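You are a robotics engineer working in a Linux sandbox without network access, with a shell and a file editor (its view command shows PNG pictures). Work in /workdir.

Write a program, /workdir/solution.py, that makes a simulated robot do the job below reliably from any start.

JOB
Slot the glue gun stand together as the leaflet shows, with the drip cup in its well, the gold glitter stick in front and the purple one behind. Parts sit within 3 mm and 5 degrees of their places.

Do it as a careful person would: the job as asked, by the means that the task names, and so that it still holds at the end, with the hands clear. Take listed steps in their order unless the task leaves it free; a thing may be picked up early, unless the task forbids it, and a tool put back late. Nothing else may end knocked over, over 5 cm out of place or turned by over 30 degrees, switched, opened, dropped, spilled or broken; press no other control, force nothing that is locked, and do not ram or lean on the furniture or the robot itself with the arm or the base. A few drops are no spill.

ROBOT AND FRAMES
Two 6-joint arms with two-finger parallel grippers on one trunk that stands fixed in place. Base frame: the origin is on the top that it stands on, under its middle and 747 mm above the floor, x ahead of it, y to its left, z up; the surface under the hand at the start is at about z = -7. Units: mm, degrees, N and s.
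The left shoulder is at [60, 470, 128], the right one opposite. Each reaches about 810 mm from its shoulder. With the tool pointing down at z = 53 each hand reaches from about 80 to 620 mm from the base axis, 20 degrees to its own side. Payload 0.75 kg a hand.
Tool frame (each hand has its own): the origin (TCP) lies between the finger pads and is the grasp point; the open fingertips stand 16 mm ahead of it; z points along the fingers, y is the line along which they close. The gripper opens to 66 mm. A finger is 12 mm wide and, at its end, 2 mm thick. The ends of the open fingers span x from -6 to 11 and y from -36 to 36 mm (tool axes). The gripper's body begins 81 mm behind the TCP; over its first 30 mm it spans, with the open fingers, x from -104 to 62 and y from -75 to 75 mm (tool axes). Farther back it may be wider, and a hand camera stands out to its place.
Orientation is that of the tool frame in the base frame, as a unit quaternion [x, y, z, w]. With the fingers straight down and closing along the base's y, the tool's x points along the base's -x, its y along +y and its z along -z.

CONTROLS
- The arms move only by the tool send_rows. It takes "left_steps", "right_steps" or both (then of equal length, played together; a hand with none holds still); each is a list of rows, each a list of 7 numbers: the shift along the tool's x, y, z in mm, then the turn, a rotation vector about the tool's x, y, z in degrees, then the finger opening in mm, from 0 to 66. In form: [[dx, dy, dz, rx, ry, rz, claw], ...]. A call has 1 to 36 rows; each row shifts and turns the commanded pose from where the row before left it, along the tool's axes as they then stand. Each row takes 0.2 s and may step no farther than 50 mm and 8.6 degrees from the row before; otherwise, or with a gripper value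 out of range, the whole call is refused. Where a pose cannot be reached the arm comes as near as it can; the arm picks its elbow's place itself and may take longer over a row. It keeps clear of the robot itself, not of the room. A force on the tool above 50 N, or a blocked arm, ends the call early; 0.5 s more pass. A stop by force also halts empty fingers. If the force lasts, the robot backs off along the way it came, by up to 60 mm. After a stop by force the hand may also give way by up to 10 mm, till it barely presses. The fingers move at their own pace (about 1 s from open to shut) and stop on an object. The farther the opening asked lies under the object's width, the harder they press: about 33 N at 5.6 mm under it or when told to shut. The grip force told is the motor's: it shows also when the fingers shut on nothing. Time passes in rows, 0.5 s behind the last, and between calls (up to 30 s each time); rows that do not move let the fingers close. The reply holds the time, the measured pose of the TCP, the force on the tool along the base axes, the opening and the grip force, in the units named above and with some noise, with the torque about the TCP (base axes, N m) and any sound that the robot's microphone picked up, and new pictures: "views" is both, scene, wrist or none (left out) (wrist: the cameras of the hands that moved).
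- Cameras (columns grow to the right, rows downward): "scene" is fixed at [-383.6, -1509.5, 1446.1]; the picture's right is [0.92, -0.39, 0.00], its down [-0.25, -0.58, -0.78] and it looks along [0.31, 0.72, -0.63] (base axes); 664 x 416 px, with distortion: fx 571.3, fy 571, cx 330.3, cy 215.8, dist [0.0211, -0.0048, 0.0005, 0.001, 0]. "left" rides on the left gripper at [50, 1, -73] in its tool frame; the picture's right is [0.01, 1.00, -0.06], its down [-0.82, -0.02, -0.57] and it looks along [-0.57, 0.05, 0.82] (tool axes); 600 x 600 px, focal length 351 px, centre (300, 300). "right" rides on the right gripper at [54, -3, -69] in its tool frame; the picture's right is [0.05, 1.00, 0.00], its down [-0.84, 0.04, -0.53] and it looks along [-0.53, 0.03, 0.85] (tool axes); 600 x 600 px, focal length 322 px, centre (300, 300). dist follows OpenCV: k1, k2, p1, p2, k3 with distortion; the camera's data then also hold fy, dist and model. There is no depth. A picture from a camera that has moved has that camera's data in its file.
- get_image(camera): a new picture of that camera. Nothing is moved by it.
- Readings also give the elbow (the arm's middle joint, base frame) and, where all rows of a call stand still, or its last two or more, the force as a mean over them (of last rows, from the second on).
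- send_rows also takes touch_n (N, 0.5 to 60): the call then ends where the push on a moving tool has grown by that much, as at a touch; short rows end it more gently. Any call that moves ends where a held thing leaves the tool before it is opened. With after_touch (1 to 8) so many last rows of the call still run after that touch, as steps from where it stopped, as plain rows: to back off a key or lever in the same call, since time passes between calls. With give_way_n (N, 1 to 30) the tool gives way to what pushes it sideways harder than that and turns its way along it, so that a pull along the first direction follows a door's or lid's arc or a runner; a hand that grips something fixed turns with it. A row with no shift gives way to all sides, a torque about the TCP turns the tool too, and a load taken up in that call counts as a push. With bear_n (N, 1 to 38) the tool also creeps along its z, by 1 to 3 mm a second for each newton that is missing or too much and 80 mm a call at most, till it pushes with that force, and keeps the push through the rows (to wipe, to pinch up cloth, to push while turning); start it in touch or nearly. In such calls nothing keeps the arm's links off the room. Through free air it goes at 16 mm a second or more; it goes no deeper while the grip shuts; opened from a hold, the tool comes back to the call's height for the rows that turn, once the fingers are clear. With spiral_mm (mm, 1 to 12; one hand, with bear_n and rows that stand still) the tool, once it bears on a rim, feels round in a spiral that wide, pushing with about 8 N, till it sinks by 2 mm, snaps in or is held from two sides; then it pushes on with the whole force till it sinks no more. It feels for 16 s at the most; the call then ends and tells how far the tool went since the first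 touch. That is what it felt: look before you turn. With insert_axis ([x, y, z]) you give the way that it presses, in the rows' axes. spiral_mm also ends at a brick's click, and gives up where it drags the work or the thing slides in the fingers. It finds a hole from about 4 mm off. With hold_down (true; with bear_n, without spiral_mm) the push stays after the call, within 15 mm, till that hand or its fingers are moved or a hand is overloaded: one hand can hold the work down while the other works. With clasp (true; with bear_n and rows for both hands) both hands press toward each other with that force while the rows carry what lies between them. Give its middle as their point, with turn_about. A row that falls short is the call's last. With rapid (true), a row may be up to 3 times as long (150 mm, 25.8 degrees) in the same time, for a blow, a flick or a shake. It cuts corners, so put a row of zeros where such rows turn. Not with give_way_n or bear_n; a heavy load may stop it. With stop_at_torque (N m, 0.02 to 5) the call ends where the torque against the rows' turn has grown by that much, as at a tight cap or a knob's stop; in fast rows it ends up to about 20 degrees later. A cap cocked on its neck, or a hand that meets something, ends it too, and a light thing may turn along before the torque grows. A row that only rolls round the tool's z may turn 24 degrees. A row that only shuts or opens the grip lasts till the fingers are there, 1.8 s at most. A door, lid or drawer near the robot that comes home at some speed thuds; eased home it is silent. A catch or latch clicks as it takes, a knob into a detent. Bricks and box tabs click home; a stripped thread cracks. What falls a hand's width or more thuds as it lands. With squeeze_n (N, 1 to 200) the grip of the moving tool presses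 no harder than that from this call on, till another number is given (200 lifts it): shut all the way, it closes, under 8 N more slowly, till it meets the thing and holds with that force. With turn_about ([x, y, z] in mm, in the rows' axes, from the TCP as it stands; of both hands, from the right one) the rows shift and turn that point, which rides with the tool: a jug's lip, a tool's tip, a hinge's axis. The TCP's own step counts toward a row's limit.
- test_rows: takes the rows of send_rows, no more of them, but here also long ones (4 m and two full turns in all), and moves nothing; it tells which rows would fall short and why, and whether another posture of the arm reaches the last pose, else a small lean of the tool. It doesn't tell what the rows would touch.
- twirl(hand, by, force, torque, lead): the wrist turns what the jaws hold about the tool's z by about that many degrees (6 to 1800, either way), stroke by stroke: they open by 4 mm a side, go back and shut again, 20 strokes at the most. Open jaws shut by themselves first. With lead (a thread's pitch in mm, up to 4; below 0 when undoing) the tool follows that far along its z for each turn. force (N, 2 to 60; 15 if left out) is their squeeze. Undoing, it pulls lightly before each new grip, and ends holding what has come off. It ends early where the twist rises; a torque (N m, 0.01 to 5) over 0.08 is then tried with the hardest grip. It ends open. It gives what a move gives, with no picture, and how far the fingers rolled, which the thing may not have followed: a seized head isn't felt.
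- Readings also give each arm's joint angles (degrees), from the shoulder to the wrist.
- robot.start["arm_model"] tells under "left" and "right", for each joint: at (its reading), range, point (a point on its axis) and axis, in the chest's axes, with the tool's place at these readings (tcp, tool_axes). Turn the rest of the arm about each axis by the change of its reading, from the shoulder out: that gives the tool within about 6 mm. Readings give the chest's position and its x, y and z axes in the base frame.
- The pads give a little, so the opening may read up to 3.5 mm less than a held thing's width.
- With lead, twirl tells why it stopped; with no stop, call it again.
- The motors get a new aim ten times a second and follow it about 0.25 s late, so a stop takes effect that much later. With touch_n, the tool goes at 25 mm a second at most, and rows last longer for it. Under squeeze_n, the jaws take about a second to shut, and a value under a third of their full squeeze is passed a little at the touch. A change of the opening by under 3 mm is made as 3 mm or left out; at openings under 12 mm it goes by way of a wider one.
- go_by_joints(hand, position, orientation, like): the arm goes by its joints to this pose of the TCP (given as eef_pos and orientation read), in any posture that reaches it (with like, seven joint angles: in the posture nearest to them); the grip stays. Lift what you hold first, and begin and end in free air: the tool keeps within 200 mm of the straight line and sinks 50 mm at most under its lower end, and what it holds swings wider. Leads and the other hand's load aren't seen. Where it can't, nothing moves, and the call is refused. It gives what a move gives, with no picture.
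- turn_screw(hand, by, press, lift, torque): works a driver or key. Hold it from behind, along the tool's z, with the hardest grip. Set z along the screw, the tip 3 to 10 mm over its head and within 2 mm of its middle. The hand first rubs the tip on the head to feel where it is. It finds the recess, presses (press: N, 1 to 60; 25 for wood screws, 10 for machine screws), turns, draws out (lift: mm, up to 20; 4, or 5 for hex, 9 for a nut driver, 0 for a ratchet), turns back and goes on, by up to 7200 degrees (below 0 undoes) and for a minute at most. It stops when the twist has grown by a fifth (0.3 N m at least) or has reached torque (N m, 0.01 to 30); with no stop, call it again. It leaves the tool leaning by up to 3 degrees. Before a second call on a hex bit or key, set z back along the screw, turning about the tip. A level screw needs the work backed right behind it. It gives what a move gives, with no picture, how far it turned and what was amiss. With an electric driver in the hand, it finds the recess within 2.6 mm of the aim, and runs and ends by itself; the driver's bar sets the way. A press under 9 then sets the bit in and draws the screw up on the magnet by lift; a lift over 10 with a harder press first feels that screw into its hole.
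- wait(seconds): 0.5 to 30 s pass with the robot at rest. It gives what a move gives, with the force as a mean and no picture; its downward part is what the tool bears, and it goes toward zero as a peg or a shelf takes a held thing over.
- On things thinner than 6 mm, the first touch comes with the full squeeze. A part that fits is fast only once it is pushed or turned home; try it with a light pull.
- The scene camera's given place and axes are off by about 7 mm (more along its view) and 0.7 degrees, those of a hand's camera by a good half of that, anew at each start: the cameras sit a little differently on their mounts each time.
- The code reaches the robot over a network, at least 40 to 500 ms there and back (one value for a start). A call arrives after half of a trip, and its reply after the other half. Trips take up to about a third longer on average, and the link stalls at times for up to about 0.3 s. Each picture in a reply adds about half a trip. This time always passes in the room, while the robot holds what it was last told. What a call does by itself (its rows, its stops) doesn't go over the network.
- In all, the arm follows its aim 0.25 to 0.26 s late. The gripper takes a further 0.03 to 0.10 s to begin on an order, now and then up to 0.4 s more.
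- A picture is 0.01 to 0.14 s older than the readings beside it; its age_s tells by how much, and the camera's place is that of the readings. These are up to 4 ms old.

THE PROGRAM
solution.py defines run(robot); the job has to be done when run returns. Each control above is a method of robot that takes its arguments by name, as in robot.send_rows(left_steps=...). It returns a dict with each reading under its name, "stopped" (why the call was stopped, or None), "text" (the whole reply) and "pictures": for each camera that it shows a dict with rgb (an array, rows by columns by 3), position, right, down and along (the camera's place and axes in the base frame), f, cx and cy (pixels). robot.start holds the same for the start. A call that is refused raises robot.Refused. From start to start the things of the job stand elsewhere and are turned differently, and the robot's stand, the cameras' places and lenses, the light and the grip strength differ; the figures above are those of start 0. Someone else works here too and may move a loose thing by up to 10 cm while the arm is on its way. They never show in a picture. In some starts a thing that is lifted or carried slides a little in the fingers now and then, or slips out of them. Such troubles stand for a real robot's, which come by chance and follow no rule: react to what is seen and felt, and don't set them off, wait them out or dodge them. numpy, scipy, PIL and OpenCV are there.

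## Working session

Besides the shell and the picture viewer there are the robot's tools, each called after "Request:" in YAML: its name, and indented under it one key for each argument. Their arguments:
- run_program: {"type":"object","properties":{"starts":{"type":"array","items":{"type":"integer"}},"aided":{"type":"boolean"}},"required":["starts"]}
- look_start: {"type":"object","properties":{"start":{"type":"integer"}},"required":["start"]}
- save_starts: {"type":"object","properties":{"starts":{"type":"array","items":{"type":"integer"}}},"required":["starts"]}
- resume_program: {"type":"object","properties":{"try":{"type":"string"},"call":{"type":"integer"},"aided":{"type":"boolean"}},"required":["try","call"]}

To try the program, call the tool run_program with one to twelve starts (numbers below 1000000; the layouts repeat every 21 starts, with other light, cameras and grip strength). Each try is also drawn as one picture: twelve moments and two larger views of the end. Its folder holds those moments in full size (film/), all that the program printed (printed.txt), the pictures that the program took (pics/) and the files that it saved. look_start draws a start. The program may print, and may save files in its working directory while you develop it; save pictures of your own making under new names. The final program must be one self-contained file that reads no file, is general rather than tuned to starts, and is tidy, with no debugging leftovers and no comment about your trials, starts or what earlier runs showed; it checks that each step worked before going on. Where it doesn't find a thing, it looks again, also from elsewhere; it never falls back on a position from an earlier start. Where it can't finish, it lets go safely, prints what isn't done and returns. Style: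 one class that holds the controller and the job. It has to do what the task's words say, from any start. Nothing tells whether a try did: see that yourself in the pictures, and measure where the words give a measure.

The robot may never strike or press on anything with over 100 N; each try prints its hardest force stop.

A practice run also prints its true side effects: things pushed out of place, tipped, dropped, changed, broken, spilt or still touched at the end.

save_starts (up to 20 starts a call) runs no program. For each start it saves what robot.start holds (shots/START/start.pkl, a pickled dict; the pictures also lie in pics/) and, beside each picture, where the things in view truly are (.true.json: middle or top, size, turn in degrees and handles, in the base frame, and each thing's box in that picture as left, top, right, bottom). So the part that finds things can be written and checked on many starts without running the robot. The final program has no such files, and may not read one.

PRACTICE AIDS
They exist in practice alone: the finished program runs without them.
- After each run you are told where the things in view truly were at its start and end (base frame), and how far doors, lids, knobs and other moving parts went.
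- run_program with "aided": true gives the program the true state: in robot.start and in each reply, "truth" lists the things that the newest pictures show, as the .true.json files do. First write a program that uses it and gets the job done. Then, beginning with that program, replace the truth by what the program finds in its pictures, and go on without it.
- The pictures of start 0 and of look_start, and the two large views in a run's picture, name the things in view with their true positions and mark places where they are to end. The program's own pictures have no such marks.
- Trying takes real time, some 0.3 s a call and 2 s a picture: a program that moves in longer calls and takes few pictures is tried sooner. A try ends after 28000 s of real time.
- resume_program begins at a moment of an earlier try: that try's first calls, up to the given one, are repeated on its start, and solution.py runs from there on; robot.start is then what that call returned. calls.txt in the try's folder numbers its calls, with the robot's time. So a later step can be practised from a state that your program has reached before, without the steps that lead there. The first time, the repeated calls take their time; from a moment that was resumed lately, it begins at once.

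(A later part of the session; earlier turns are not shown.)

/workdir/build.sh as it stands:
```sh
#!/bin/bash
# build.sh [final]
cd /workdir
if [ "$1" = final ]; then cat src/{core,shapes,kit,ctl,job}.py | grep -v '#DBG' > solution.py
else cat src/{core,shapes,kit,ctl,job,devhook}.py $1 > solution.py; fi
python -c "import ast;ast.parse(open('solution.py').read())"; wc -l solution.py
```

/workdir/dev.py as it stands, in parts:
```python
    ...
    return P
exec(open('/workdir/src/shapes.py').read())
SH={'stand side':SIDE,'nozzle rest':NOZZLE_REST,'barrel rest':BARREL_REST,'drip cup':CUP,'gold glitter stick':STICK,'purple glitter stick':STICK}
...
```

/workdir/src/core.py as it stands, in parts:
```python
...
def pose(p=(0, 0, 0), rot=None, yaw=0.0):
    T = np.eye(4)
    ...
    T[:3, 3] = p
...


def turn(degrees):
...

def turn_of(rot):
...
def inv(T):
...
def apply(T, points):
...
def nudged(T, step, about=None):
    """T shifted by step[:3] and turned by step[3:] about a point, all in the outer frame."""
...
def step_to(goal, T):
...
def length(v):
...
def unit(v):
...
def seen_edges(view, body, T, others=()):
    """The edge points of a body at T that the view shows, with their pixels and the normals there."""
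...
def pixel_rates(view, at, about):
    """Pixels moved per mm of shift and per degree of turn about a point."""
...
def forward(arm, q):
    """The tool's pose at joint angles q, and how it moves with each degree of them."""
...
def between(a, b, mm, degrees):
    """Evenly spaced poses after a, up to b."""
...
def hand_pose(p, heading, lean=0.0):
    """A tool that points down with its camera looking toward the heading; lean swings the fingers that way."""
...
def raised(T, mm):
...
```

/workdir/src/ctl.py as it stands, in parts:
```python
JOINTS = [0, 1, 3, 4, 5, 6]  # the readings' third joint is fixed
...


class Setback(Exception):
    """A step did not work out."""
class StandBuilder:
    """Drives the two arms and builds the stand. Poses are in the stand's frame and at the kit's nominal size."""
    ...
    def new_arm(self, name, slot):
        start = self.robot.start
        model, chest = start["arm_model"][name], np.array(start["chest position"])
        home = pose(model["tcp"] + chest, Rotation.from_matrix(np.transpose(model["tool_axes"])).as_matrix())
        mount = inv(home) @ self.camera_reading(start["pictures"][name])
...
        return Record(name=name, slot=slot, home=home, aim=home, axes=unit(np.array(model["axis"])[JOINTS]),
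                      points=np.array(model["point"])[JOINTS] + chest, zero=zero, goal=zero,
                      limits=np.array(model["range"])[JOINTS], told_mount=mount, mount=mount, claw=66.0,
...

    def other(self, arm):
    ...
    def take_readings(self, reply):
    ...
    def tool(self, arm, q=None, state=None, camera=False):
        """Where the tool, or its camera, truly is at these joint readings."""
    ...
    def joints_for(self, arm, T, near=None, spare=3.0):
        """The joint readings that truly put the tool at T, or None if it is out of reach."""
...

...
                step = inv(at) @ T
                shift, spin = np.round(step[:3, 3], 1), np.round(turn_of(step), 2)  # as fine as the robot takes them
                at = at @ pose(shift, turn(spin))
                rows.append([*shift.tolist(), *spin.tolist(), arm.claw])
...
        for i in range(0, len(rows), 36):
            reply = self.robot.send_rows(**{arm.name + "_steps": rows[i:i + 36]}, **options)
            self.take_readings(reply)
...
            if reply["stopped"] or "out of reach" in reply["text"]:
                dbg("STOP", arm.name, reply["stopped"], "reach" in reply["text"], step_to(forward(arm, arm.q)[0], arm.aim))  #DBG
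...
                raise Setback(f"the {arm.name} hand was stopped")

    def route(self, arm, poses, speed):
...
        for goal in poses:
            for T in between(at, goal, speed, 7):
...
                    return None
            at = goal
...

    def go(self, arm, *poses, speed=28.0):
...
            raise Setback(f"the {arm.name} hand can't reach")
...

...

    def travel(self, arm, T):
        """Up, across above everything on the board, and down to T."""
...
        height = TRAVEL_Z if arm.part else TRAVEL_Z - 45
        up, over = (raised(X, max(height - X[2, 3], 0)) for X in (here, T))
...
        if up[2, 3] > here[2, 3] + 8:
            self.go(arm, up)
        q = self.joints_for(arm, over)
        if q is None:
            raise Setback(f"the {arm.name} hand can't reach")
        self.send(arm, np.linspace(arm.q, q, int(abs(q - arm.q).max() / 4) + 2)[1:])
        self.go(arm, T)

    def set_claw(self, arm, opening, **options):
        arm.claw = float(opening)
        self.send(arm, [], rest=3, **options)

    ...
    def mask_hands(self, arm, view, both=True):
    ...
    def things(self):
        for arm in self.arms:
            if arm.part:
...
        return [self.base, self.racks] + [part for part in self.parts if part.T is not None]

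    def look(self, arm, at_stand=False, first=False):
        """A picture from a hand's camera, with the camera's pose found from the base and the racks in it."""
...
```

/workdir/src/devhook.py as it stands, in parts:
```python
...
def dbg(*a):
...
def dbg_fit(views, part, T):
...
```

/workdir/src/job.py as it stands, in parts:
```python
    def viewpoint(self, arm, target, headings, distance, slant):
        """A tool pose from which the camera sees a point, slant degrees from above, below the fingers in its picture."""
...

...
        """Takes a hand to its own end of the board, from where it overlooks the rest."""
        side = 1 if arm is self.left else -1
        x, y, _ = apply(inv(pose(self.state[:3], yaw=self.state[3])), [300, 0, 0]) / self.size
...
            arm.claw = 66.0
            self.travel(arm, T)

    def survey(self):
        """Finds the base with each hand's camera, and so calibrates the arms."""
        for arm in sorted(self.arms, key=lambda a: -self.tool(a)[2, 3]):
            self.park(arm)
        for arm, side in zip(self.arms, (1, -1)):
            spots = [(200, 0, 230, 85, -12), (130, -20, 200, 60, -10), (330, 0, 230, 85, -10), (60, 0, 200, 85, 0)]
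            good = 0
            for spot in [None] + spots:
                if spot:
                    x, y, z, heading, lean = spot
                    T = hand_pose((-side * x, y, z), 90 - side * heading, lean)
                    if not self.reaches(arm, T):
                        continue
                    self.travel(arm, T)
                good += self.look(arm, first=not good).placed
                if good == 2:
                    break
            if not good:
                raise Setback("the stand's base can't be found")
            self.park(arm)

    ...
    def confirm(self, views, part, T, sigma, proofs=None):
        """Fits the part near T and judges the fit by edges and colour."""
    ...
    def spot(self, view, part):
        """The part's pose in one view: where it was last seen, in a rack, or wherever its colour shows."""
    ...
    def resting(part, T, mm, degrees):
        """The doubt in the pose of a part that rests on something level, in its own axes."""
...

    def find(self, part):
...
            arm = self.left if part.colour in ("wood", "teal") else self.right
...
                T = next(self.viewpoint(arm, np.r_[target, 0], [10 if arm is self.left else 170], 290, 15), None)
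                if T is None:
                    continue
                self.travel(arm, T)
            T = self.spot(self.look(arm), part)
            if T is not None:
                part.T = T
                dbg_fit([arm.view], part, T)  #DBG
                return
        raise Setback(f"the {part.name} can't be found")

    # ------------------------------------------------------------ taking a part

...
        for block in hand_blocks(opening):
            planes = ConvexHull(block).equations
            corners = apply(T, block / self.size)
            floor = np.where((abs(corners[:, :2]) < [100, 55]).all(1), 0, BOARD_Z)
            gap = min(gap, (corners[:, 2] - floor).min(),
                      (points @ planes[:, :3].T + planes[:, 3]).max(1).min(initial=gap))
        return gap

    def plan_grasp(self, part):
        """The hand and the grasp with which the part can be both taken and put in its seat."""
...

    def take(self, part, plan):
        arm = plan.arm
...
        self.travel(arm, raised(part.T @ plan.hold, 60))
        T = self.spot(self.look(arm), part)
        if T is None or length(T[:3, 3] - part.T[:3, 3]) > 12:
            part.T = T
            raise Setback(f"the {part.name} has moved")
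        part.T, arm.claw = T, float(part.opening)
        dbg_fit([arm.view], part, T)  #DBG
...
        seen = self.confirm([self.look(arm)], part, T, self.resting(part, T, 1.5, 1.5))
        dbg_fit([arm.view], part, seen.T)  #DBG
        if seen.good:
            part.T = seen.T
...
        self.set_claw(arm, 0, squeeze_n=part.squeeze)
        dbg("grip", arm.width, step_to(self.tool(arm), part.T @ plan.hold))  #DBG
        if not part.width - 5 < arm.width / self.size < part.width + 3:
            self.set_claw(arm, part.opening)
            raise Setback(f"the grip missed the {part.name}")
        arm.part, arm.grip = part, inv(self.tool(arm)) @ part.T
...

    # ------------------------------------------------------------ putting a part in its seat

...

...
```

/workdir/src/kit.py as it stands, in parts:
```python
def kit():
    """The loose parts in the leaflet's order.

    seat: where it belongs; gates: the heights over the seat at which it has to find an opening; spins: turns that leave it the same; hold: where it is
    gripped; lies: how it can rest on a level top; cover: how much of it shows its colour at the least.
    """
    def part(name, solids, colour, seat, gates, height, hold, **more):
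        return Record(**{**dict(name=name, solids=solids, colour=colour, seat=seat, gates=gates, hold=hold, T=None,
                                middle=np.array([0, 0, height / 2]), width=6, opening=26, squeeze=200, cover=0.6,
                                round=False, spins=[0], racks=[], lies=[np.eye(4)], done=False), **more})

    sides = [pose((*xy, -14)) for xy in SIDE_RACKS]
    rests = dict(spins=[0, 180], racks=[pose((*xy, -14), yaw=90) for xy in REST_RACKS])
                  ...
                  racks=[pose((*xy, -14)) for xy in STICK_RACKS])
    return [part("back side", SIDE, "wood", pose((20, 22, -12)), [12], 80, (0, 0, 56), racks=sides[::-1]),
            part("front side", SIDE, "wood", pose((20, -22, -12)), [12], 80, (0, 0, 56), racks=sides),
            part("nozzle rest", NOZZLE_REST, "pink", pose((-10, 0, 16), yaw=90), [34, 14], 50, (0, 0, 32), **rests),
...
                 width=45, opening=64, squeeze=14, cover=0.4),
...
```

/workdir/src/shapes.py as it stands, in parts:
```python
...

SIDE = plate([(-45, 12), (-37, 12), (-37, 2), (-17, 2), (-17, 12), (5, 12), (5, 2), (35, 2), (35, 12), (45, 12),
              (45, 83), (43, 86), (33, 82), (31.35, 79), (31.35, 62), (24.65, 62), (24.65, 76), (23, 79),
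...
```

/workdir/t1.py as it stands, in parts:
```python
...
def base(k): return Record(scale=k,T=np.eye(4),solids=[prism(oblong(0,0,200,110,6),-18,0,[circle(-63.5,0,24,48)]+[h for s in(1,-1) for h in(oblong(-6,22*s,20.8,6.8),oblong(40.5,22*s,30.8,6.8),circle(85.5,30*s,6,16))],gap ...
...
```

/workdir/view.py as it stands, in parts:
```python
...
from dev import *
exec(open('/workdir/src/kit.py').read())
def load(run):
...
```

```bash
cd /workdir && python - <<'EOF'
s=open('src/ctl.py').read()
a=s.index("    def send(self");b=s.index("    def travel(self")
new='''    def send(self, arm, path, rest=0, **options):
        """Sends the arm through these joint angles, each joint led by its play in the way that it turns."""
        rows, aims, at = [], [], arm.aim
        for q in path:
            arm.way, arm.goal = np.clip(arm.way + (q - arm.goal) / 0.1, -1, 1), q
            for T in between(at, forward(arm, q - SAG + arm.way * PLAY)[0], 48, 8.3):
                step = inv(at) @ T
                shift, spin = np.round(step[:3, 3], 1), np.round(turn_of(step), 2)  # as fine as the robot takes them
                at = at @ pose(shift, turn(spin))
                rows.append([*shift.tolist(), *spin.tolist(), arm.claw])
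                aims.append(at)
        rows, aims = rows + [[0.0] * 6 + [arm.claw]] * rest, aims + [at] * rest
        for i in range(0, len(rows), 36):
            reply = self.robot.send_rows(**{arm.name + "_steps": rows[i:i + 36]}, **options)
            self.take_readings(reply)
            arm.aim = aims[i:i + 36][-1]
            if reply["stopped"] or "out of reach" in reply["text"]:
                dbg("STOP", arm.name, reply["stopped"], "reach" in reply["text"], step_to(forward(arm, arm.q)[0], arm.aim))  #DBG
                arm.aim, arm.goal = forward(arm, arm.q)[0], arm.q
                raise Setback(f"the {arm.name} hand was stopped")

    def route(self, arm, poses, speed):
        """The joint angles along straight lines through the poses, or None if one is out of reach."""
        path, at = [arm.goal], self.tool(arm, arm.goal)
        for goal in poses:
            for T in between(at, goal, speed, 7):
                path.append(self.joints_for(arm, T, path[-1], spare=-1 if len(path) < 4 else 1))
                if path[-1] is None:
                    return None
            at = goal
        return path[1:]

    def go(self, arm, *poses, speed=28.0):
        path = self.route(arm, poses, speed)
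        if path is None:
            raise Setback(f"the {arm.name} hand can't reach")
        self.send(arm, path)

    def tip(self, arm):
        """The pose of the part that a hand holds, or else of its tool."""
        return self.tool(arm) @ arm.grip

    def creep(self, arm, T, gain=0.7, speed=3.0):
        """Moves the tip to T, allowing for what it trailed by in the moves before. Returns what it misses T by."""
        self.go(arm, nudged(T, arm.trail) @ inv(arm.grip), speed=speed)
        miss = step_to(T, self.tip(arm))
        arm.trail = np.clip(arm.trail + np.multiply(gain, miss), -MOST_TRAIL, MOST_TRAIL)
        dbg("  creep z %.1f" % T[2, 3], "miss", miss, "trail", arm.trail[:3], "F", arm.force)  #DBG
        return miss

'''
s=s[:a]+new+s[b:]
a=s.index("    def travel(self");b=s.index("    def set_claw")
s=s[:a]+'''    def travel(self, arm, T):
        """Up, across above everything on the board, and down to T."""
        here, arm.trail = self.tool(arm), np.zeros(6)
        height = TRAVEL_Z if arm.part else TRAVEL_Z - 45
        up, over = (raised(X, max(height - X[2, 3], 0)) for X in (here, T))
        if self.route(arm, [up, over, T], 28) is not None:
            return self.go(arm, up, over, T)
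        if up[2, 3] > here[2, 3] + 8:
            self.go(arm, up)
        q = self.joints_for(arm, over)
        if q is None:
            raise Setback(f"the {arm.name} hand can't reach")
        self.send(arm, np.linspace(arm.q, q, int(abs(q - arm.q).max() / 4) + 2)[1:])
        self.go(arm, T)

'''+s[b:]
s=s.replace('''        play = np.array([0.2, 0.9, 0.45, 0.2, 0.3, 0.25])
''','''        zero = np.array(model["at"])[JOINTS]
''').replace('''zero=np.array(model["at"])[JOINTS],''','zero=zero, goal=zero,').replace('''lag=np.array([play, -play]) + [0, 0.4, 0, 0, 0, 0], part=None, grip=None, view=None)''','''way=np.zeros(6), trail=np.zeros(6), part=None, grip=np.eye(4), view=None)''')
s=s.replace('''TRAVEL_Z = 190.0
''','''PLAY = np.array([0.12, 0.7, 0.25, 0.15, 0.15, 0.15])  # degrees by which friction holds each joint back
SAG = np.array([0, 0.45, 0, 0, 0, 0])
MOST_TRAIL = np.array([8, 8, 12, 2, 2, 2])
TRAVEL_Z = 200.0
''')
s=s.replace("arm.part.T = self.tool(arm) @ arm.grip","arm.part.T = self.tip(arm)")
open('src/ctl.py','w').write(s)

s=open('src/kit.py').read()
s=s.replace("seat, depth, height","seat, gates, height").replace("depth=depth","gates=gates").replace("depth: how far it slides in","gates: the heights over the seat at which it has to find an opening")
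s=s.replace(", 12, 80,",", [12], 80,").replace(", 33, 5",", [34, 14], 5").replace(", 12, 26,",", [12], 26,").replace(", 14, 100,",", [14], 100,")
a=s.index('            part("purple stick"');b=s.index('            part("gold stick"')
s=s[:a]+s[b:].rstrip().rstrip(']')+',\n'+s[a:b].rstrip().rstrip(',')+']\n'
open('src/kit.py','w').write(s)

s=open('src/job.py').read()
a=s.index("    def park(self");b=s.index("    def survey")
s=s[:a]+'''    def park(self, arm, clear_of=0.0):
        """Takes a hand to its own end of the board, from where it overlooks the rest."""
        side = 1 if arm is self.left else -1
        x, y, _ = apply(inv(pose(self.state[:3], yaw=self.state[3])), [300, 0, 0]) / self.size
        T = hand_pose((-side * max(270 - side * x / 3, 280 - side * clear_of), y, 220), 90 - side * 85)
        if length(step_to(T, self.tool(arm))) > 25 or arm.claw < 66:
            arm.claw = 66.0
            self.travel(arm, T)

'''+s[b:]
a=s.index("    def find(self");b=s.index("    # ------------------------------------------------------------ taking")
s=s[:a]+'''    def find(self, part):
        """Looks for a part from where the hands stand, then at its racks and all over the board."""
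        targets = [T[:2, 3] for T in [part.T] * (part.T is not None) + part.racks[:1]]
        for target in [None, *targets, (-200, 0), (200, 0), (0, 100)]:
            arm = self.left if part.colour in ("wood", "teal") else self.right
            if target is not None:
                T = next(self.viewpoint(arm, np.r_[target, 0], [10 if arm is self.left else 170], 290, 15), None)
                if T is None:
                    continue
                self.travel(arm, T)
            T = self.spot(self.look(arm), part)
            if T is not None:
                part.T = T
                dbg_fit([arm.view], part, T)  #DBG
                return
        raise Setback(f"the {part.name} can't be found")

'''+s[b:]
a=s.index("    def take(self")
s=s[:a]+'''    def take(self, part, plan):
        arm = plan.arm
        self.park(self.other(arm), clear_of=part.T[0, 3])
        self.travel(arm, raised(part.T @ plan.hold, 60))
        T = self.spot(self.look(arm), part)
        if T is None or length(T[:3, 3] - part.T[:3, 3]) > 12:
            part.T = T
            raise Setback(f"the {part.name} has moved")
        part.T, arm.claw = T, float(part.opening)
        dbg_fit([arm.view], part, T)  #DBG
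        self.creep(arm, raised(T @ plan.hold, 42), 1, 8)
        self.creep(arm, raised(T @ plan.hold, 6), 1, 8)
        seen = self.confirm([self.look(arm)], part, T, self.resting(part, T, 1.5, 1.5))
        dbg_fit([arm.view], part, seen.T)  #DBG
        if seen.good:
            part.T = seen.T
        self.creep(arm, part.T @ plan.hold)
        self.set_claw(arm, 0, squeeze_n=part.squeeze)
        dbg("grip", arm.width, step_to(self.tool(arm), part.T @ plan.hold))  #DBG
        if not part.width - 5 < arm.width / self.size < part.width + 3:
            self.set_claw(arm, part.opening)
            raise Setback(f"the grip missed the {part.name}")
        arm.part, arm.grip = part, inv(self.tool(arm)) @ part.T
        arm.grip[1, 3] -= apply(arm.grip, part.hold)[1]
        self.go(arm, raised(self.tool(arm, arm.goal), 24), speed=4)

    # ------------------------------------------------------------ putting a part in its seat

    def post_watcher(self, arm, entry):
        """Takes the free hand to where its camera adds most to what the working hand's sees of the part."""
        watcher, part, things = self.other(arm), arm.part, self.things()
        hand = np.vstack([apply(raised(entry, z) @ inv(arm.grip), (block[:, None] + block).reshape(-1, 3) / 2 / self.size)
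                          for block in hand_blocks(66) for z in (-30, 10, 50)])

        def gain(owner, T):
            view = Record(T=T @ owner.mount, f=owner.view.f, centre=owner.view.centre,
                          free=np.pad(np.ones(np.subtract(owner.view.free.shape, 20), bool), 10))
            self.mask_hands(owner, view)
            edges = [seen_edges(view, body, X, things) for body, X in ((part, raised(entry, 14)), (self.base, np.eye(4)))]
            rates = [(pixel_rates(view, e.at, entry[:3, 3]) * e.normal[..., None]).sum(1) for e in edges]
            of_part, of_base = (r.T @ r for r in rates)
            return np.linalg.inv(np.linalg.inv(of_part + 0.01 * np.eye(6)) + np.linalg.inv(of_base + 4 * np.eye(6)))

        own, choices, side = gain(arm, raised(entry, 14) @ inv(arm.grip)), [], 1 if watcher is self.left else -1
        for heading, slant in itertools.product((95, 65, 45, 25), (52, 38)):
            for distance in (260, 300, 340):
                T = next(self.viewpoint(watcher, entry[:3, 3] + [0, 0, 10], [90 - side * heading], distance, slant), None)
                if T is not None and self.clearance(T, 66, things, hand) > 30:
                    choices.append((np.trace(np.linalg.inv(own + gain(watcher, T))[:2, :2]), T))
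                    dbg("   watcher", heading, slant, distance, choices[-1][0] ** .5 * 10)  #DBG
                    break
        if choices:
            self.travel(watcher, min(choices, key=lambda choice: choice[0])[1])

    def watch(self, arm, mm, degrees):
        """Measures with both cameras how the part sits in the hand, and the hand over the base."""
        part = arm.part
        views = [self.look(a, at_stand=True) for a in self.arms]
        seen = self.confirm(views, part, self.tip(arm), [mm] * 3 + [degrees, degrees, 0.01 if part.round else degrees])
        dbg_fit(views, part, seen.T)  #DBG
        dbg("   watch step", seen.step, "sd", np.sqrt(np.diag(seen.doubt)))  #DBG
        if seen.match > 0.4:
            arm.grip = inv(self.tool(arm)) @ seen.T
        return seen

    def on_slope(self, arm, T, height):
        """A pose on a slanting approach to T, along which the arm's first joint keeps turning one way."""
        across = unit(step_to(self.tool(arm, arm.q + [0.1, 0, 0, 0, 0, 0]), self.tool(arm))[:3])
        return nudged(raised(T, height), across * 0.35 * np.clip(height - 3, 0, 18))

    def pass_gate(self, arm, gate, in_air):
        """Lines the part up over an opening and lowers it in, lifting it again whenever it lands on the rim."""
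        for attempt in range(8):
            if in_air:
                self.creep(arm, self.on_slope(arm, gate, 26), 0, 8)
                self.creep(arm, self.on_slope(arm, gate, 14), 1, 6)
                if attempt % 2 == 0:
                    self.watch(arm, 1.5, 1.5)
            elif attempt:
                self.creep(arm, raised(gate, 14), 0)
            for height in (8, 3):
                miss = self.creep(arm, self.on_slope(arm, gate, height) if in_air else raised(gate, height),
                                  [0.7, 0.7, 0.5 * in_air, 0, 0, 0.7])
            if abs(miss[:2]).max() < 0.7 + 0.1 * attempt and self.creep(arm, raised(gate, -6), 0, 2)[2] > -3:
                return
            dbg("  RETRY gate")  #DBG
        raise Setback(f"the {arm.part.name} won't go in")

    def put(self, part, plan):
        arm, seat = plan.arm, plan.seat
        entry = raised(seat, part.gates[0])
        self.travel(arm, raised(entry, 32) @ inv(arm.grip))
        self.post_watcher(arm, entry)
        self.watch(arm, 3, 4)
        for height in part.gates:
            self.pass_gate(arm, raised(seat, height), height == part.gates[0])
        self.creep(arm, raised(seat, -3), 0)
        self.watch(arm, 1, 1)  #DBG
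        dbg("pushed", step_to(self.tip(arm), seat), arm.force)  #DBG
        self.let_go(arm)
        views = [self.look(a, at_stand=True) for a in self.arms]
        part.T = self.confirm(views, part, part.T, [1, 1, 2, 1, 1, 0.01 if part.round else 1]).T
        dbg_fit(views, part, part.T)  #DBG
        dbg("RESULT", part.name, step_to(part.T, seat))  #DBG

    def let_go(self, arm):
        """Takes the strain off the part, opens and draws back."""
        part = arm.part
        arm.way, arm.goal = np.zeros(6), arm.q
        self.send(arm, [arm.q])
        part.T, arm.part, arm.grip = self.tip(arm), None, np.eye(4)
        self.set_claw(arm, part.opening)
        self.go(arm, raised(self.tool(arm), 55), speed=8)

    def build(self):
        self.survey()
        for part in self.parts:
            self.find(part)
            for arm in self.arms:
                for p in self.parts:
                    if p.T is None:
                        p.T = self.spot(arm.view, p)
            plan = self.plan_grasp(part)
            self.take(part, plan)
            self.put(part, plan)
            self.park(self.other(plan.arm))
            self.park(plan.arm)


def run(robot):
    StandBuilder(robot).build()
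'''
s=s.replace('''    def clearance(self, T, opening, things):
        """How far the hand at T stays from the things and the board, up to 20 mm."""
        points = np.vstack([apply(inv(T) @ thing.T, s.at) for thing in things for s in thing.solids]) * self.size
        points, gap = points[length(points) < 220], 20.0''','''    def clearance(self, T, opening, things, *points):
        """How far the hand at T stays from the things, other points and the board, up to 40 mm."""
        points = np.vstack([*points, *(apply(thing.T, s.at) for thing in things for s in thing.solids)])
        points = apply(inv(T), points) * self.size
        points, gap = points[length(points) < 240], 40.0''')
open('src/job.py','w').write(s)
s=open('src/shapes.py').read()
s=s.replace("(-37, 0), (-17, 0)","(-37, 2), (-17, 2)").replace("(5, 0), (35, 0)","(5, 2), (35, 2)")
open('src/shapes.py','w').write(s)
EOF
./build.sh; tail -5 src/kit.py
```

```text
1051 solution.py
            part("barrel rest", BARREL_REST, "green", pose((48, 0, 36), yaw=90), [34, 14], 56, (0, 0, 36), **rests),
            part("drip cup", CUP, "teal", pose((*WELL, -12)), [12], 26, (0, 0, 31), round=True, spins=range(0, 360, 30),
                 width=45, opening=64, squeeze=14, cover=0.4),
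            part("gold stick", STICK, "gold", pose((*STICK_HOLES[0], -14)), [14], 100, (0, 0, 84), **sticks),
            part("purple stick", STICK, "purple", pose((*STICK_HOLES[1], -14)), [14], 100, (0, 0, 84), **sticks)]
```

Request:
run_program:
  starts: [0,3,8,13]
  aided: true

```text
start 0: the program ran to its end; ended at 424 s after 239 calls; force stops 0; side effects: none; picture: runs/010_start0/film.png
truly, at the start (base frame, mm): stand side middle [261.0, 202.0, 48.0], turned -91.0 degrees; stand side middle [345.0, 201.0, 48.0], turned -91.0 degrees; nozzle rest middle [279.0, -291.0, 30.0], turned 179.0 degrees; barrel rest middle [280.0, -217.0, 33.0], turned 179.0 degrees; drip cup middle [422.0, 93.0, 15.0], turned 24.0 degrees; gold glitter stick middle [415.0, -214.0, 55.0], turned -83.0 degrees; purple glitter stick middle [414.0, -262.0, 55.0], turned -146.0 degrees; stand base middle [303.0, -28.0, 11.0], turned -91.0 degrees; glue gun stand project board middle [342.0, -28.0, 6.0], turned -91.0 degrees; glue gun stand leaflet middle [615.0, -32.0, 125.0], turned -91.0 degrees
truly, at the end (base frame, mm): stand side middle [282.0, -48.0, 50.0], turned -90.0 degrees; stand side middle [326.0, -48.0, 50.0], turned -90.0 degrees; nozzle rest middle [304.0, -18.0, 60.0], turned 180.0 degrees; barrel rest middle [303.0, -75.0, 83.0], turned 180.0 degrees; drip cup middle [304.0, 36.0, 20.0], turned 25.0 degrees; gold glitter stick middle [273.0, -113.0, 56.0], turned -23.0 degrees; purple glitter stick middle [333.0, -114.0, 56.0], turned -57.0 degrees; yellow t-shirt middle [274.0, 529.0, 28.0], its own corners (two of the hem, then the upper outer ends) [[213.0, 505.0, -6.0], [264.0, 552.0, -6.0], [379.0, 517.0, -6.0], [297.0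, 489.0, -6.0]], the middle of its top edge [289.0, 507.0, 69.0], 17% lying open; stand base middle [304.0, -28.0, 11.0], turned -90.0 degrees; glue gun stand project board middle [342.0, -28.0, 6.0], turned -91.0 degrees; brush pot middle [654.0, 320.0, 40.0], turned 122.0 degrees; grey-potted succulent middle [614.0, -491.0, 45.0], turned -154.0 degrees; cactus middle [558.0, 533.0, 73.0], turned 58.0 degrees; glue gun stand leaflet middle [615.0, -32.0, 125.0], turned -91.0 degrees

start 3: the program ran to its end; ended at 461 s after 250 calls; force stops 0; side effects: none; picture: runs/010_start3/film.png
truly, at the start (base frame, mm): stand side middle [261.0, 224.0, 51.0], turned -89.0 degrees; stand side middle [345.0, 225.0, 51.0], turned -89.0 degrees; nozzle rest middle [292.0, -191.0, 33.0], turned -179.0 degrees; barrel rest middle [293.0, -265.0, 36.0], turned -179.0 degrees; drip cup middle [410.0, 118.0, 17.0], turned -132.0 degrees; gold glitter stick middle [425.0, -185.0, 57.0], turned -119.0 degrees; purple glitter stick middle [426.0, -233.0, 57.0], turned 131.0 degrees; stand base middle [309.0, -3.0, 13.0], turned -89.0 degrees; glue gun stand project board middle [348.0, -2.0, 8.0], turned -89.0 degrees; glue gun stand leaflet middle [618.0, 36.0, 128.0], turned -89.0 degrees
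truly, at the end (base frame, mm): stand side middle [288.0, -22.0, 53.0], turned -89.0 degrees; stand side middle [331.0, -22.0, 53.0], turned -89.0 degrees; nozzle rest middle [309.0, 8.0, 62.0], turned -179.0 degrees; barrel rest middle [310.0, -49.0, 85.0], turned -179.0 degrees; drip cup middle [307.0, 62.0, 22.0], turned -132.0 degrees; gold glitter stick middle [281.0, -87.0, 58.0], turned -60.0 degrees; purple glitter stick middle [340.0, -86.0, 58.0], turned -146.0 degrees; yellow t-shirt middle [265.0, 553.0, 30.0], its own corners (two of the hem, then the upper outer ends) [[205.0, 527.0, -4.0], [255.0, 575.0, -4.0], [371.0, 543.0, -3.0], [289.0, 514.0, -4.0]], the middle of its top edge [281.0, 531.0, 72.0], 17% lying open; stand base middle [309.0, -2.0, 13.0], turned -89.0 degrees; glue gun stand project board middle [348.0, -2.0, 8.0], turned -89.0 degrees; glue gun stand leaflet middle [618.0, 36.0, 128.0], turned -89.0 degrees

start 8: the program crashed; ended at 133 s after 75 calls; force stops 0; side effects: none; picture: runs/010_start8/film.png
truly, at the start (base frame, mm): stand side middle [270.0, 231.0, 49.0], turned -88.0 degrees; stand side middle [350.0, 234.0, 49.0], turned -88.0 degrees; nozzle rest middle [310.0, -165.0, 32.0], turned 2.0 degrees; barrel rest middle [313.0, -236.0, 35.0], turned 2.0 degrees; drip cup middle [436.0, 165.0, 17.0], turned 81.0 degrees; gold glitter stick middle [437.0, -156.0, 56.0], turned 94.0 degrees; purple glitter stick middle [439.0, -202.0, 56.0], turned 169.0 degrees; stand base middle [321.0, 15.0, 13.0], turned -88.0 degrees; glue gun stand project board middle [359.0, 17.0, 9.0], turned -88.0 degrees; glue gun stand leaflet middle [619.0, 17.0, 129.0], turned -88.0 degrees
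truly, at the end (base frame, mm): stand side middle [301.0, -6.0, 51.0], turned -88.0 degrees; stand side middle [343.0, -4.0, 51.0], turned -88.0 degrees; nozzle rest middle [310.0, -165.0, 32.0], turned 2.0 degrees; barrel rest middle [313.0, -236.0, 35.0], turned 2.0 degrees; drip cup middle [436.0, 165.0, 17.0], turned 81.0 degrees; gold glitter stick middle [437.0, -156.0, 56.0], turned 94.0 degrees; purple glitter stick middle [439.0, -202.0, 56.0], turned 169.0 degrees; stand base middle [321.0, 14.0, 13.0], turned -88.0 degrees; glue gun stand project board middle [359.0, 17.0, 9.0], turned -88.0 degrees; yellow t-shirt middle [260.0, 569.0, 31.0], its own corners (two of the hem, then the upper outer ends) [[201.0, 542.0, -3.0], [250.0, 591.0, -3.0], [366.0, 563.0, -2.0], [286.0, 531.0, -3.0]], the middle of its top edge [277.0, 548.0, 73.0], 17% lying open; glue gun stand leaflet middle [619.0, 17.0, 129.0], turned -88.0 degrees
Traceback (most recent call last):
  File "solution.py", line 1048, in run
    try: _run(_Spy(robot))
         ~~~~^^^^^^^^^^^^^
  File "solution.py", line 1017, in run
    StandBuilder(robot).build()
    ~~~~~~~~~~~~~~~~~~~~~~~~~^^
  File "solution.py", line 1009, in build
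    plan = self.plan_grasp(part)
  File "solution.py", line 871, in plan_grasp
    raise Setback(f"no hand can take the {part.name} to its place")
<run_path>.Setback: no hand can take the nozzle rest to its place

start 13: the program crashed; ended at 340 s after 253 calls; force stops 0; side effects: gs stick0 is still touched; picture: runs/010_start13/film.png
truly, at the start (base frame, mm): stand side middle [282.0, 80.0, 46.0], turned -90.0 degrees; stand side middle [362.0, 80.0, 46.0], turned -90.0 degrees; nozzle rest middle [302.0, -362.0, 25.0], turned 180.0 degrees; barrel rest middle [307.0, -313.0, 32.0], turned -180.0 degrees; drip cup middle [426.0, 25.0, 14.0], turned -12.0 degrees; gold glitter stick middle [433.0, -309.0, 52.0], turned -117.0 degrees; purple glitter stick middle [433.0, -354.0, 52.0], turned 26.0 degrees; stand base middle [325.0, -135.0, 10.0], turned -90.0 degrees; glue gun stand project board middle [363.0, -135.0, 6.0], turned -90.0 degrees; glue gun stand leaflet middle [632.0, -125.0, 126.0], turned -89.0 degrees
truly, at the end (base frame, mm): stand side middle [308.0, -152.0, 48.0], turned -93.0 degrees; stand side middle [349.0, -155.0, 48.0], turned -93.0 degrees; nozzle rest middle [331.0, -126.0, 57.0], turned 176.0 degrees; barrel rest middle [327.0, -179.0, 79.0], turned 176.0 degrees; drip cup middle [332.0, -75.0, 19.0], turned -16.0 degrees; gold glitter stick middle [300.0, -213.0, 65.0], turned -115.0 degrees; purple glitter stick middle [435.0, -353.0, 52.0], turned 26.0 degrees; stand base middle [330.0, -134.0, 10.0], turned -93.0 degrees; glue gun stand project board middle [363.0, -134.0, 6.0], turned -90.0 degrees; yellow t-shirt middle [285.0, 421.0, 28.0], its own corners (two of the hem, then the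 upper outer ends) [[225.0, 396.0, -5.0], [275.0, 443.0, -5.0], [391.0, 410.0, -5.0], [309.0, 382.0, -6.0]], the middle of its top edge [301.0, 399.0, 70.0], 17% lying open; glue gun stand leaflet middle [632.0, -125.0, 126.0], turned -89.0 degrees
Traceback (most recent call last):
  File "solution.py", line 1048, in run
    try: _run(_Spy(robot))
         ~~~~^^^^^^^^^^^^^
  File "solution.py", line 1017, in run
    StandBuilder(robot).build()
    ~~~~~~~~~~~~~~~~~~~~~~~~~^^
  File "solution.py", line 1011, in build
    self.put(part, plan)
    ~~~~~~~~^^^^^^^^^^^^
  File "solution.py", line 982, in put
    self.pass_gate(arm, raised(seat, height), height == part.gates[0])
    ~~~~~~~~~~~~~~^^^^^^^^^^^^^^^^^^^^^^^^^^^^^^^^^^^^^^^^^^^^^^^^^^^^
  File "solution.py", line 973, in pass_gate
    raise Setback(f"the {arm.part.name} won't go in")
<run_path>.Setback: the gold stick won't go in
```

```bash
cd /workdir; for s in 0 3 8 13; do echo == $s; grep -E 'plan|RESULT|RETRY|STOP|TEXT|grip|real' runs/010_start$s/dbg.txt | cut -c1-120; done
```

```text
== 0
[11] plan left 20 0 0 6.29 3
[18] grip 4.80 [ 0.57  0.48 -0.28  0.06 -0.27 -0.09]
[38] RESULT back side [ 0.45  0.33  0.24  0.23 -0.03  0.04]
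[41] plan left 20 0 0 6.50 4
[48] grip 4.80 [-0.04 -0.5  -0.9   0.19 -0.14 -0.1 ]
[68] RESULT front side [-0.01 -0.14  0.37  0.31  0.13  0.21]
[71] plan right 10 0 0 3.22 10
[78] grip 4.80 [ 0.33  0.49 -1.35  0.05 -0.24 -0.37]
[89]   RETRY gate
[96]   RETRY gate
[108] RESULT nozzle rest [-0.73  0.25  0.2   0.22  0.18  0.1 ]
[111] plan right 0 0 0 6.68 19
[118] grip 4.80 [ 0.3  -0.8  -1.73  0.37 -0.17  0.49]
[141] RESULT barrel rest [-0.85 -0.07  0.11  0.19  0.52 -0.19]
[144] plan left 10 0 0 4.55 96
[151] grip 44.50 [ 0.26  0.07 -0.79  0.18 -0.14 -0.24]
[162]   RETRY gate
[175] RESULT drip cup [-0.45  0.17 -0.99  0.11  0.    0.6 ]
[180] plan right 10 90 150 7.50 220
[187] grip 9.60 [-0.68 -1.62 -0.45 -0.13  0.35  0.01]
[207] RESULT gold stick [ 0.24 -0.21  0.54  0.07  0.28 -0.18]
[210] plan right 10 90 180 7.50 238
[217] grip 9.60 [-0.56 -0.89 -1.06 -0.15  0.3  -0.23]
[237] RESULT purple stick [-0.38  0.2   1.42 -0.49  0.64 -0.4 ]
[239] real time 419.86 cpu 36.08
== 3
[11] plan left 20 0 0 6.11 4
[18] grip 4.80 [-0.73 -0.84 -1.44 -0.33  0.31  0.2 ]
[30]   RETRY gate
[34]   RETRY gate
[49] RESULT back side [ 0.17  0.29  0.19  0.15 -0.07  0.02]
[52] plan left 10 0 0 7.50 5
[59] grip 4.80 [ 0.06  0.27 -1.73 -0.13 -0.05  0.19]
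[79] RESULT front side [ 0.4   0.28  0.12 -0.07 -0.03 -0.05]
[82] plan right 10 0 0 2.90 2
[89] grip 4.80 [ 0.21 -0.32 -1.38 -0.14 -0.06 -0.08]
[100]   RETRY gate
[107]   RETRY gate
[119] RESULT nozzle rest [-0.43 -0.17  0.36  0.12 -0.1   0.09]
[122] plan right 0 0 0 6.56 17
[129] grip 4.80 [-0.13 -0.48 -0.81 -0.06  0.19  0.04]
[152] RESULT barrel rest [-0.6   0.18  0.88 -0.11 -0.01 -0.21]
[155] plan left 0 0 0 4.91 142
[162] grip 44.40 [-0.26 -0.52 -2.19 -0.37  0.22  0.1 ]
[182] RESULT drip cup [-0.97 -0.47 -0.85  0.01  0.23  0.15]
[187] plan right 10 90 150 7.50 192
[194] grip 9.40 [-0.22  0.39 -2.02  0.02 -0.17  0.06]
[205]   RETRY gate
[218] RESULT gold stick [ 0.53 -0.23  1.45  0.53  0.53 -0.13]
[221] plan right 10 90 180 7.50 210
[228] grip 9.40 [-0.38 -0.77 -1.12 -0.03 -0.3   0.26]
[248] RESULT purple stick [-0.2  -0.2   0.73 -0.19  0.25 -0.08]
[250] real time 439.86 cpu 37.15
== 8
[11] plan left 10 0 0 7.50 5
[18] grip 4.50 [ 0.3   0.25  0.38 -0.07 -0.04 -0.3 ]
[29]   RETRY gate
[42] RESULT back side [0.38 0.3  0.18 0.16 0.05 0.09]
[45] plan left 10 0 0 7.45 5
[52] grip 4.50 [-0.28  0.06 -1.9  -0.1   0.29 -0.27]
[72] RESULT front side [ 0.77 -0.04  0.22  0.19 -0.2  -0.1 ]
[75] real time 117.16 cpu 9.97
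== 13
[11] plan right 30 180 0 4.92 2
[19] grip 4.60 [ 0.22 -0.14 -2.28  0.07  0.24  0.13]
[30]   RETRY gate
[34]   RETRY gate
[41]   RETRY gate
[45]   RETRY gate
[60] RESULT back side [ 0.04  0.29 -0.    0.06  0.04  0.01]
[63] plan right 20 180 0 4.34 1
[71] grip 4.60 [ 0.14  0.56 -1.29 -0.01  0.32  0.07]
[91] RESULT front side [ 0.27 -0.28  0.03 -0.21  0.14  0.  ]
[94] plan right 10 180 180 3.44 8
[101] grip 4.60 [ 4.26  0.87  1.71  0.2  -0.09  0.16]
[124] RESULT nozzle rest [-0.33  0.35  0.53  0.03 -0.27  0.03]
[127] plan right 0 0 0 5.67 16
[134] grip 4.60 [-0.35 -0.03  0.19 -0.01 -0.    0.13]
[145]   RETRY gate
[161] RESULT barrel rest [ 0.3  -0.02  0.26 -0.21 -0.14 -0.58]
[164] plan left 40 0 0 0.66 11
[172] grip 40.90 [-1.3  -1.56 -1.6  -0.33 -0.02  0.15]
[192] RESULT drip cup [ 0.52  5.62 -0.73 -0.42 -0.09  0.33]
[197] plan right 10 150 150 7.50 171
[204] grip 9.00 [ 0.01 -0.13 -0.23 -0.25 -0.21  0.17]
[214]   RETRY gate
[219]   RETRY gate
[226]   RETRY gate
[231]   RETRY gate
[237]   RETRY gate
[242]   RETRY gate
[248]   RETRY gate
[253]   RETRY gate
[253] real time 345.90 cpu 30.81
```

```bash
cd /workdir && python -c "
import cv2
im=cv2.imread('runs/010_start0/film.png');cv2.imwrite('/tmp/a.png',im[600:])"
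```

```text
(no output)
```

View /tmp/a.png

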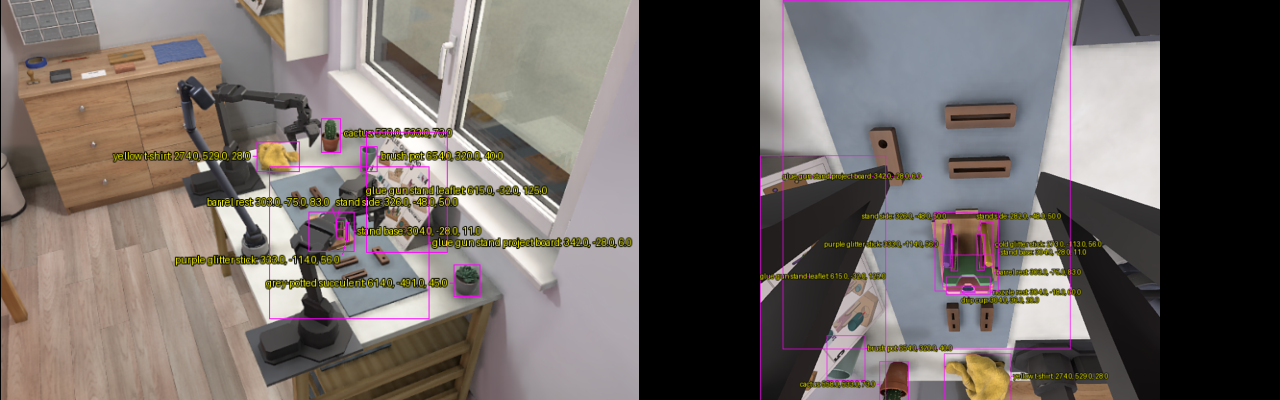

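```bash
cd /workdir
cat > lg.sh <<'EOF'
#!/bin/bash
# lg.sh run from to
awk -v a=$2 -v b=$3 '{n=substr($1,2)+0} n>=a&&n<=b' /workdir/runs/$1/dbg.txt | sed 's/  */ /g; s/\[ /[/g' | cut -c1-${4:-130}
EOF
chmod +x lg.sh; ./lg.sh 010_start13 161 219
```

```text
[161] look #51 right m0.82 n211 [0.06 0.34 -0.24 -0. -0.05 -0.04] k0.935
[161] confirm barrel rest m0.83 n547 c0.97 [48.3 -0.02 36.26] [-0.28 0.05 89.41] True
[161] RESULT barrel rest [0.3 -0.02 0.26 -0.21 -0.14 -0.58]
[164] look #52 left m0.83 n808 [0.05 0.77 -0.24 -0.02 -0.07 -0.04] k0.935
[164] confirm drip cup m0.47 n49 c0.77 [-173.09 109.2 -18.05] [-0.04 0.01 15. ] True
[164] plan left 40 0 0 0.66 11
[167] look #53 left m0.85 n409 [0.97 0.26 -0.38 -0.13 -0.09 -0.16] k0.936
[167] confirm drip cup m0.60 n108 c0.91 [-171.16 108.32 -17.76] [-0.09 -0.01 -0. ] True
[168] creep z 57.2 miss [0.06 -0.47 -3.6 -0.09 0.61 0.09] trail [0.06 -0.47 -3.6 ] F [0.5 -0.5 3.7]
[169] creep z 21.2 miss [-0.43 1.46 0.99 0.17 -0.35 0.03] trail [-0.37 1. -2.6 ] F [-4.4 3.4 0.7]
[170] look #54 left m0.76 n255 [0.16 0.14 -0.2 -0.07 -0.08 -0.02] k0.936
[170] confirm drip cup m0.47 n142 c0.90 [-170.71 108.14 -17.71] [0.02 -0.19 0. ] True
[171] creep z 15.2 miss [-0.89 1.08 -1.57 0.01 0.08 0.06] trail [-0.99 1.75 -3.7 ] F [1. -0.7 2.9]
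[172] grip 40.90 [-1.3 -1.56 -1.6 -0.33 -0.02 0.15]
[174] watcher 95 52 300 1.70
[174] watcher 95 38 300 1.65
[174] watcher 65 52 300 1.57
[174] watcher 65 38 300 1.60
[174] watcher 45 52 300 1.61
[174] watcher 45 38 340 1.61
[174] watcher 25 52 300 1.53
[174] watcher 25 38 340 1.59
[176] look #55 left m0.80 n144 [-0.6 0.6 0.31 -0.05 0.03 0.07] k0.936
[177] look #56 right m0.88 n262 [0.37 1.08 -0.03 0.01 0.01 -0.25] k0.935
[177] confirm drip cup m0.57 n144 c0.97 [-65.52 -2.48 37.35] [0.01 2.41 -0.1 ] True
[177] watch step [-1.51 0.28 0.87 -0.22 2.61 0. ] sd [0.18 0.1 0.1 0.5 0.25 0.01]
[178] creep z 26.0 miss [1.07 -0.99 -2.63 -0.22 0.14 -0.06] trail [0. 0. 0.] F [6.7 -9.6 -2.7]
[179] creep z 14.0 miss [0.45 -0.07 -3.46 0.01 0.05 0.12] trail [0.45 -0.07 -3.46] F [0.8 0.1 2.8]
[180] look #57 left m0.81 n144 [-0.2 -0.34 0.23 0.05 -0.02 -0.02] k0.935
[181] look #58 right m0.88 n234 [0.1 0.37 0.11 -0.06 0.05 -0.02] k0.935
[181] confirm drip cup m0.55 n147 c0.99 [-62.77 -3.14 17.25] [0.31 -0.05 -0.1 ] True
[181] watch step [-0.11 -0.01 0.02 0.29 0.01 0. ] sd [0.18 0.1 0.09 0.47 0.25 0.01]
[182] creep z 8.0 miss [-0.97 0.07 -1.04 -0.21 0.16 -0.09] trail [-0.22 -0.02 -3.98] F [0.7 -1.1 3.9]
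[183] creep z 3.0 miss [-0.43 -0.33 0.45 -0.27 0.05 -0.09] trail [-0.52 -0.25 -3.76] F [-0.3 -0.6 3. ]
[184] creep z -6.0 miss [0.89 0.49 -0.61 -0.25 -0. -0.13] trail [-0.52 -0.25 -3.76] F [0.8 -1. 3.6]
[185] creep z -15.0 miss [0.25 0.42 -3.72 0.06 0.15 -0.12] trail [-0.52 -0.25 -3.76] F [-1.2 3.3 6.1]
[186] look #59 left m0.75 n154 [-0.27 0.04 -0.03 0.19 -0.02 -0.07] k0.935
[187] look #60 right m0.88 n206 [0.18 0.38 -0.02 -0.05 0. -0.02] k0.935
[187] confirm drip cup m0.57 n96 c0.96 [-63.9 -0.55 -11.69] [-0.2 -1.1 0.21] True
[187] watch step [-0.11 0.03 -0.46 0. -0.93 -0. ] sd [0.27 0.13 0.09 0.38 0.27 0.01]
[187] pushed [0.1 -0.55 0.31 -0.2 -1.1 0.21] [-1.2 3.3 6.1]
[191] look #61 left m0.21 n128 [-0.05 1.89 -0.47 0.34 0.04 0.24] k0.935
[192] look #62 right m0.31 n250 [-0.22 -0.14 -0.29 -0.13 0.2 -0.09] k0.935
[192] confirm drip cup m0.72 n213 c1.00 [-63.48 5.62 -12.73] [-0.42 -0.09 0.33] True
[192] RESULT drip cup [0.52 5.62 -0.73 -0.42 -0.09 0.33]
[195] look #63 right m0.74 n765 [-1.07 -0.76 0.01 -0.18 0.1 0.24] k0.935
[195] confirm gold stick m0.44 n11 c0.72 [186.13 114.83 -14. ] [0.29 0.1 0. ] False
[195] confirm gold stick m0.39 n10 c0.72 [185.96 114.96 -14. ] [-0.01 0.01 -0. ] False
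[195] confirm gold stick m0.20 n58 c0.63 [200.5 99.27 -18. ] [-0.04 0.04 0. ] False
[195] confirm gold stick m0.24 n58 c0.63 [200.52 99.23 -18. ] [-0.04 0.06 15. ] False
[195] confirm gold stick m0.20 n59 c0.63 [200.48 99.26 -18. ] [-0.03 0.06 30. ] False
[195] confirm gold stick m0.20 n58 c0.63 [200.5 99.26 -18. ] [-0.02 0.06 45. ] False
[197] look #64 right m0.71 n475 [0. -0.09 0.19 -0.03 0.04 0.02] k0.935
[197] confirm gold stick m0.78 n140 c0.85 [186.86 114.87 -14. ] [0.22 0.13 0. ] True
[197] plan right 10 150 150 7.50 171
[199] look #65 right m0.64 n198 [-0.22 0.38 -0.53 0.01 -0.05 0.07] k0.935
[199] confirm gold stick m0.74 n140 c0.82 [186.11 114.94 -14.01] [0.26 0.05 -0. ] True
[200] creep z 112.5 miss [-1.01 -0.25 -2.33 -0.18 -0.03 0.05] trail [-1.01 -0.25 -2.33] F [1.5 0.5 4.3]
[201] creep z 76.5 miss [1.18 -1.62 1.21 -0.07 -0.07 0.1 ] trail [0.18 -1.87 -1.13] F [-2.3 -0.9 1. ]
[202] look #66 right m0.56 n139 [-0.58 0.79 0.25 0.18 0.12 0.04] k0.935
[202] confirm gold stick m0.76 n140 c0.72 [186.1 114.91 -13.99] [0.27 0. -0. ] True
[203] creep z 70.5 miss [0.2 0.57 -0.21 0.42 0.19 -0.27] trail [0.31 -1.47 -1.27] F [1.4 0.3 4.2]
[204] grip 9.00 [0.01 -0.13 -0.23 -0.25 -0.21 0.17]
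[207] look #67 left m0.36 n273 [-0. 0.74 0.08 0.58 -0.11 0.36] k0.935
[208] look #68 right m0.32 n195 [1.88 -0.85 0.22 -0.2 -0.55 0.33] k0.935
[208] confirm gold stick m0.70 n139 c0.85 [85. -27.59 32.39] [1.68 0.86 0.05] True
[208] watch step [0.46 -0.45 0.05 1.19 1.32 -0. ] sd [0.4 0.32 0.58 0.24 0.35 0.01]
[209] creep z 26.0 miss [-2.88 -2.26 0.47 -0.39 0.53 0.1 ] trail [0. 0. 0.] F [-4. -5.9 -2.6]
[210] creep z 14.0 miss [-1.22 -2.83 -0.76 -0.75 0.32 -0.15] trail [-1.22 -2.83 -0.76] F [0.8 0.3 4.8]
[211] look #69 left m0.35 n272 [-0.09 0.84 0.11 0.65 -0.1 0.29] k0.935
[212] look #70 right m0.33 n181 [1.83 -1.06 0.43 -0.17 -0.48 0.47] k0.935
[212] confirm gold stick m0.71 n125 c0.99 [83.57 -30.08 14.62] [0.66 -0.35 0.15] True
[212] watch step [-0.1 0.03 -0.14 -0.09 -0.03 -0. ] sd [0.31 0.24 0.47 0.2 0.28 0.01]
[213] creep z 8.0 miss [0.17 1.33 0.54 0.32 0.27 0.14] trail [-1.1 -1.9 -0.49] F [0.5 0.4 3.3]
[214] creep z 3.0 miss [-0.06 0.73 -0.48 0.3 0.23 0.17] trail [-1.14 -1.39 -0.73] F [0.2 0.4 4.1]
[214] RETRY gate
[215] creep z 26.0 miss [-1.77 -1.09 0.74 0.31 0.01 0.24] trail [-1.14 -1.39 -0.73] F [1.2 -0.5 -5. ]
[216] creep z 14.0 miss [0.39 -0.55 0.21 0.14 -0. -0.3 ] trail [-0.75 -1.93 -0.52] F [1.2 0.2 3.8]
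[217] creep z 8.0 miss [-0.16 -0.36 -0.45 0.1 0. -0.07] trail [-0.86 -2.18 -0.75] F [1.1 -0.1 3.7]
[218] creep z 3.0 miss [-0.14 0.25 0.03 0.05 0.02 0.03] trail [-0.96 -2. -0.73] F [0.4 0.1 4.4]
[219] creep z -6.0 miss [3.4 -2.01 -5.91 -0.49 -0.75 0.19] trail [-0.96 -2. -0.73] F [-0.7 1.4 16.7]
[219] RETRY gate
```

```bash
cd /workdir && cat > cl.py <<'EOF'
from view import *
st,calls,views,pics=load(sys.argv[1])
for i in range(int(sys.argv[2])-1,int(sys.argv[3])):
    n,k,c=calls[i]
    if n=='send_rows':
        h='left' if 'left_steps' in k else 'right'
        print(i+1,h,len(k[h+'_steps']),'t',c['t'],c[h+'_eef_pos'],'F',c[h+'_ft_force'],'w',c[h+'_grip_width'],c[h+'_grip_force'],c[h+'_joint angles'],c['stopped'])
EOF
python cl.py 010_start13 183 194; python view.py 010_start13 /tmp/a.png 59,60,61,62 1 4 -64,0,30 150
```

```text
183 left 2 t 253.4 [325.2, -75.6, 45.8] F [-0.3, -0.6, 3.0] w 40.9 12.3 [56.9, 36.7, 0.0, 80.3, 41.7, 34.7, -63.8] None
184 left 5 t 255.0 [324.3, -74.5, 38.5] F [0.8, -1.0, 3.6] w 40.9 12.4 [56.9, 37.2, 0.0, 81.1, 42.9, 33.8, -65.2] None
185 left 4 t 256.4 [324.4, -75.1, 33.1] F [-1.2, 3.3, 6.1] w 40.9 12.7 [56.8, 37.9, 0.0, 81.1, 44.2, 33.5, -66.4] None
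188 left 1 t 258.0 [324.4, -75.1, 33.0] F [1.9, -4.2, -2.5] w 40.9 12.5 [56.8, 37.9, 0.0, 81.1, 44.1, 33.5, -66.2] None
189 left 3 t 259.6 [319.9, -77.5, 33.1] F [3.5, -7.3, -1.9] w 63.7 0.1 [57.2, 37.9, 0.0, 81.1, 44.6, 33.6, -66.4] None
190 left 7 t 261.6 [319.7, -76.0, 81.6] F [1.6, -2.8, -5.7] w 63.9 0.0 [57.3, 33.5, 0.0, 78.6, 37.4, 38.9, -57.9] None
193 right 13 t 265.5 [301.6, -393.9, 223.6] F [-6.0, -1.0, -4.8] w 65.5 0.1 [17.3, -21.5, 0.0, 112.6, 0.2, 86.6, -66.4] None
194 left 14 t 268.9 [302.3, 169.3, 228.2] F [6.3, -8.5, 2.3] w 63.9 0.0 [51.6, 5.9, 0.0, 82.7, -0.9, 92.5, -34.1] None
```

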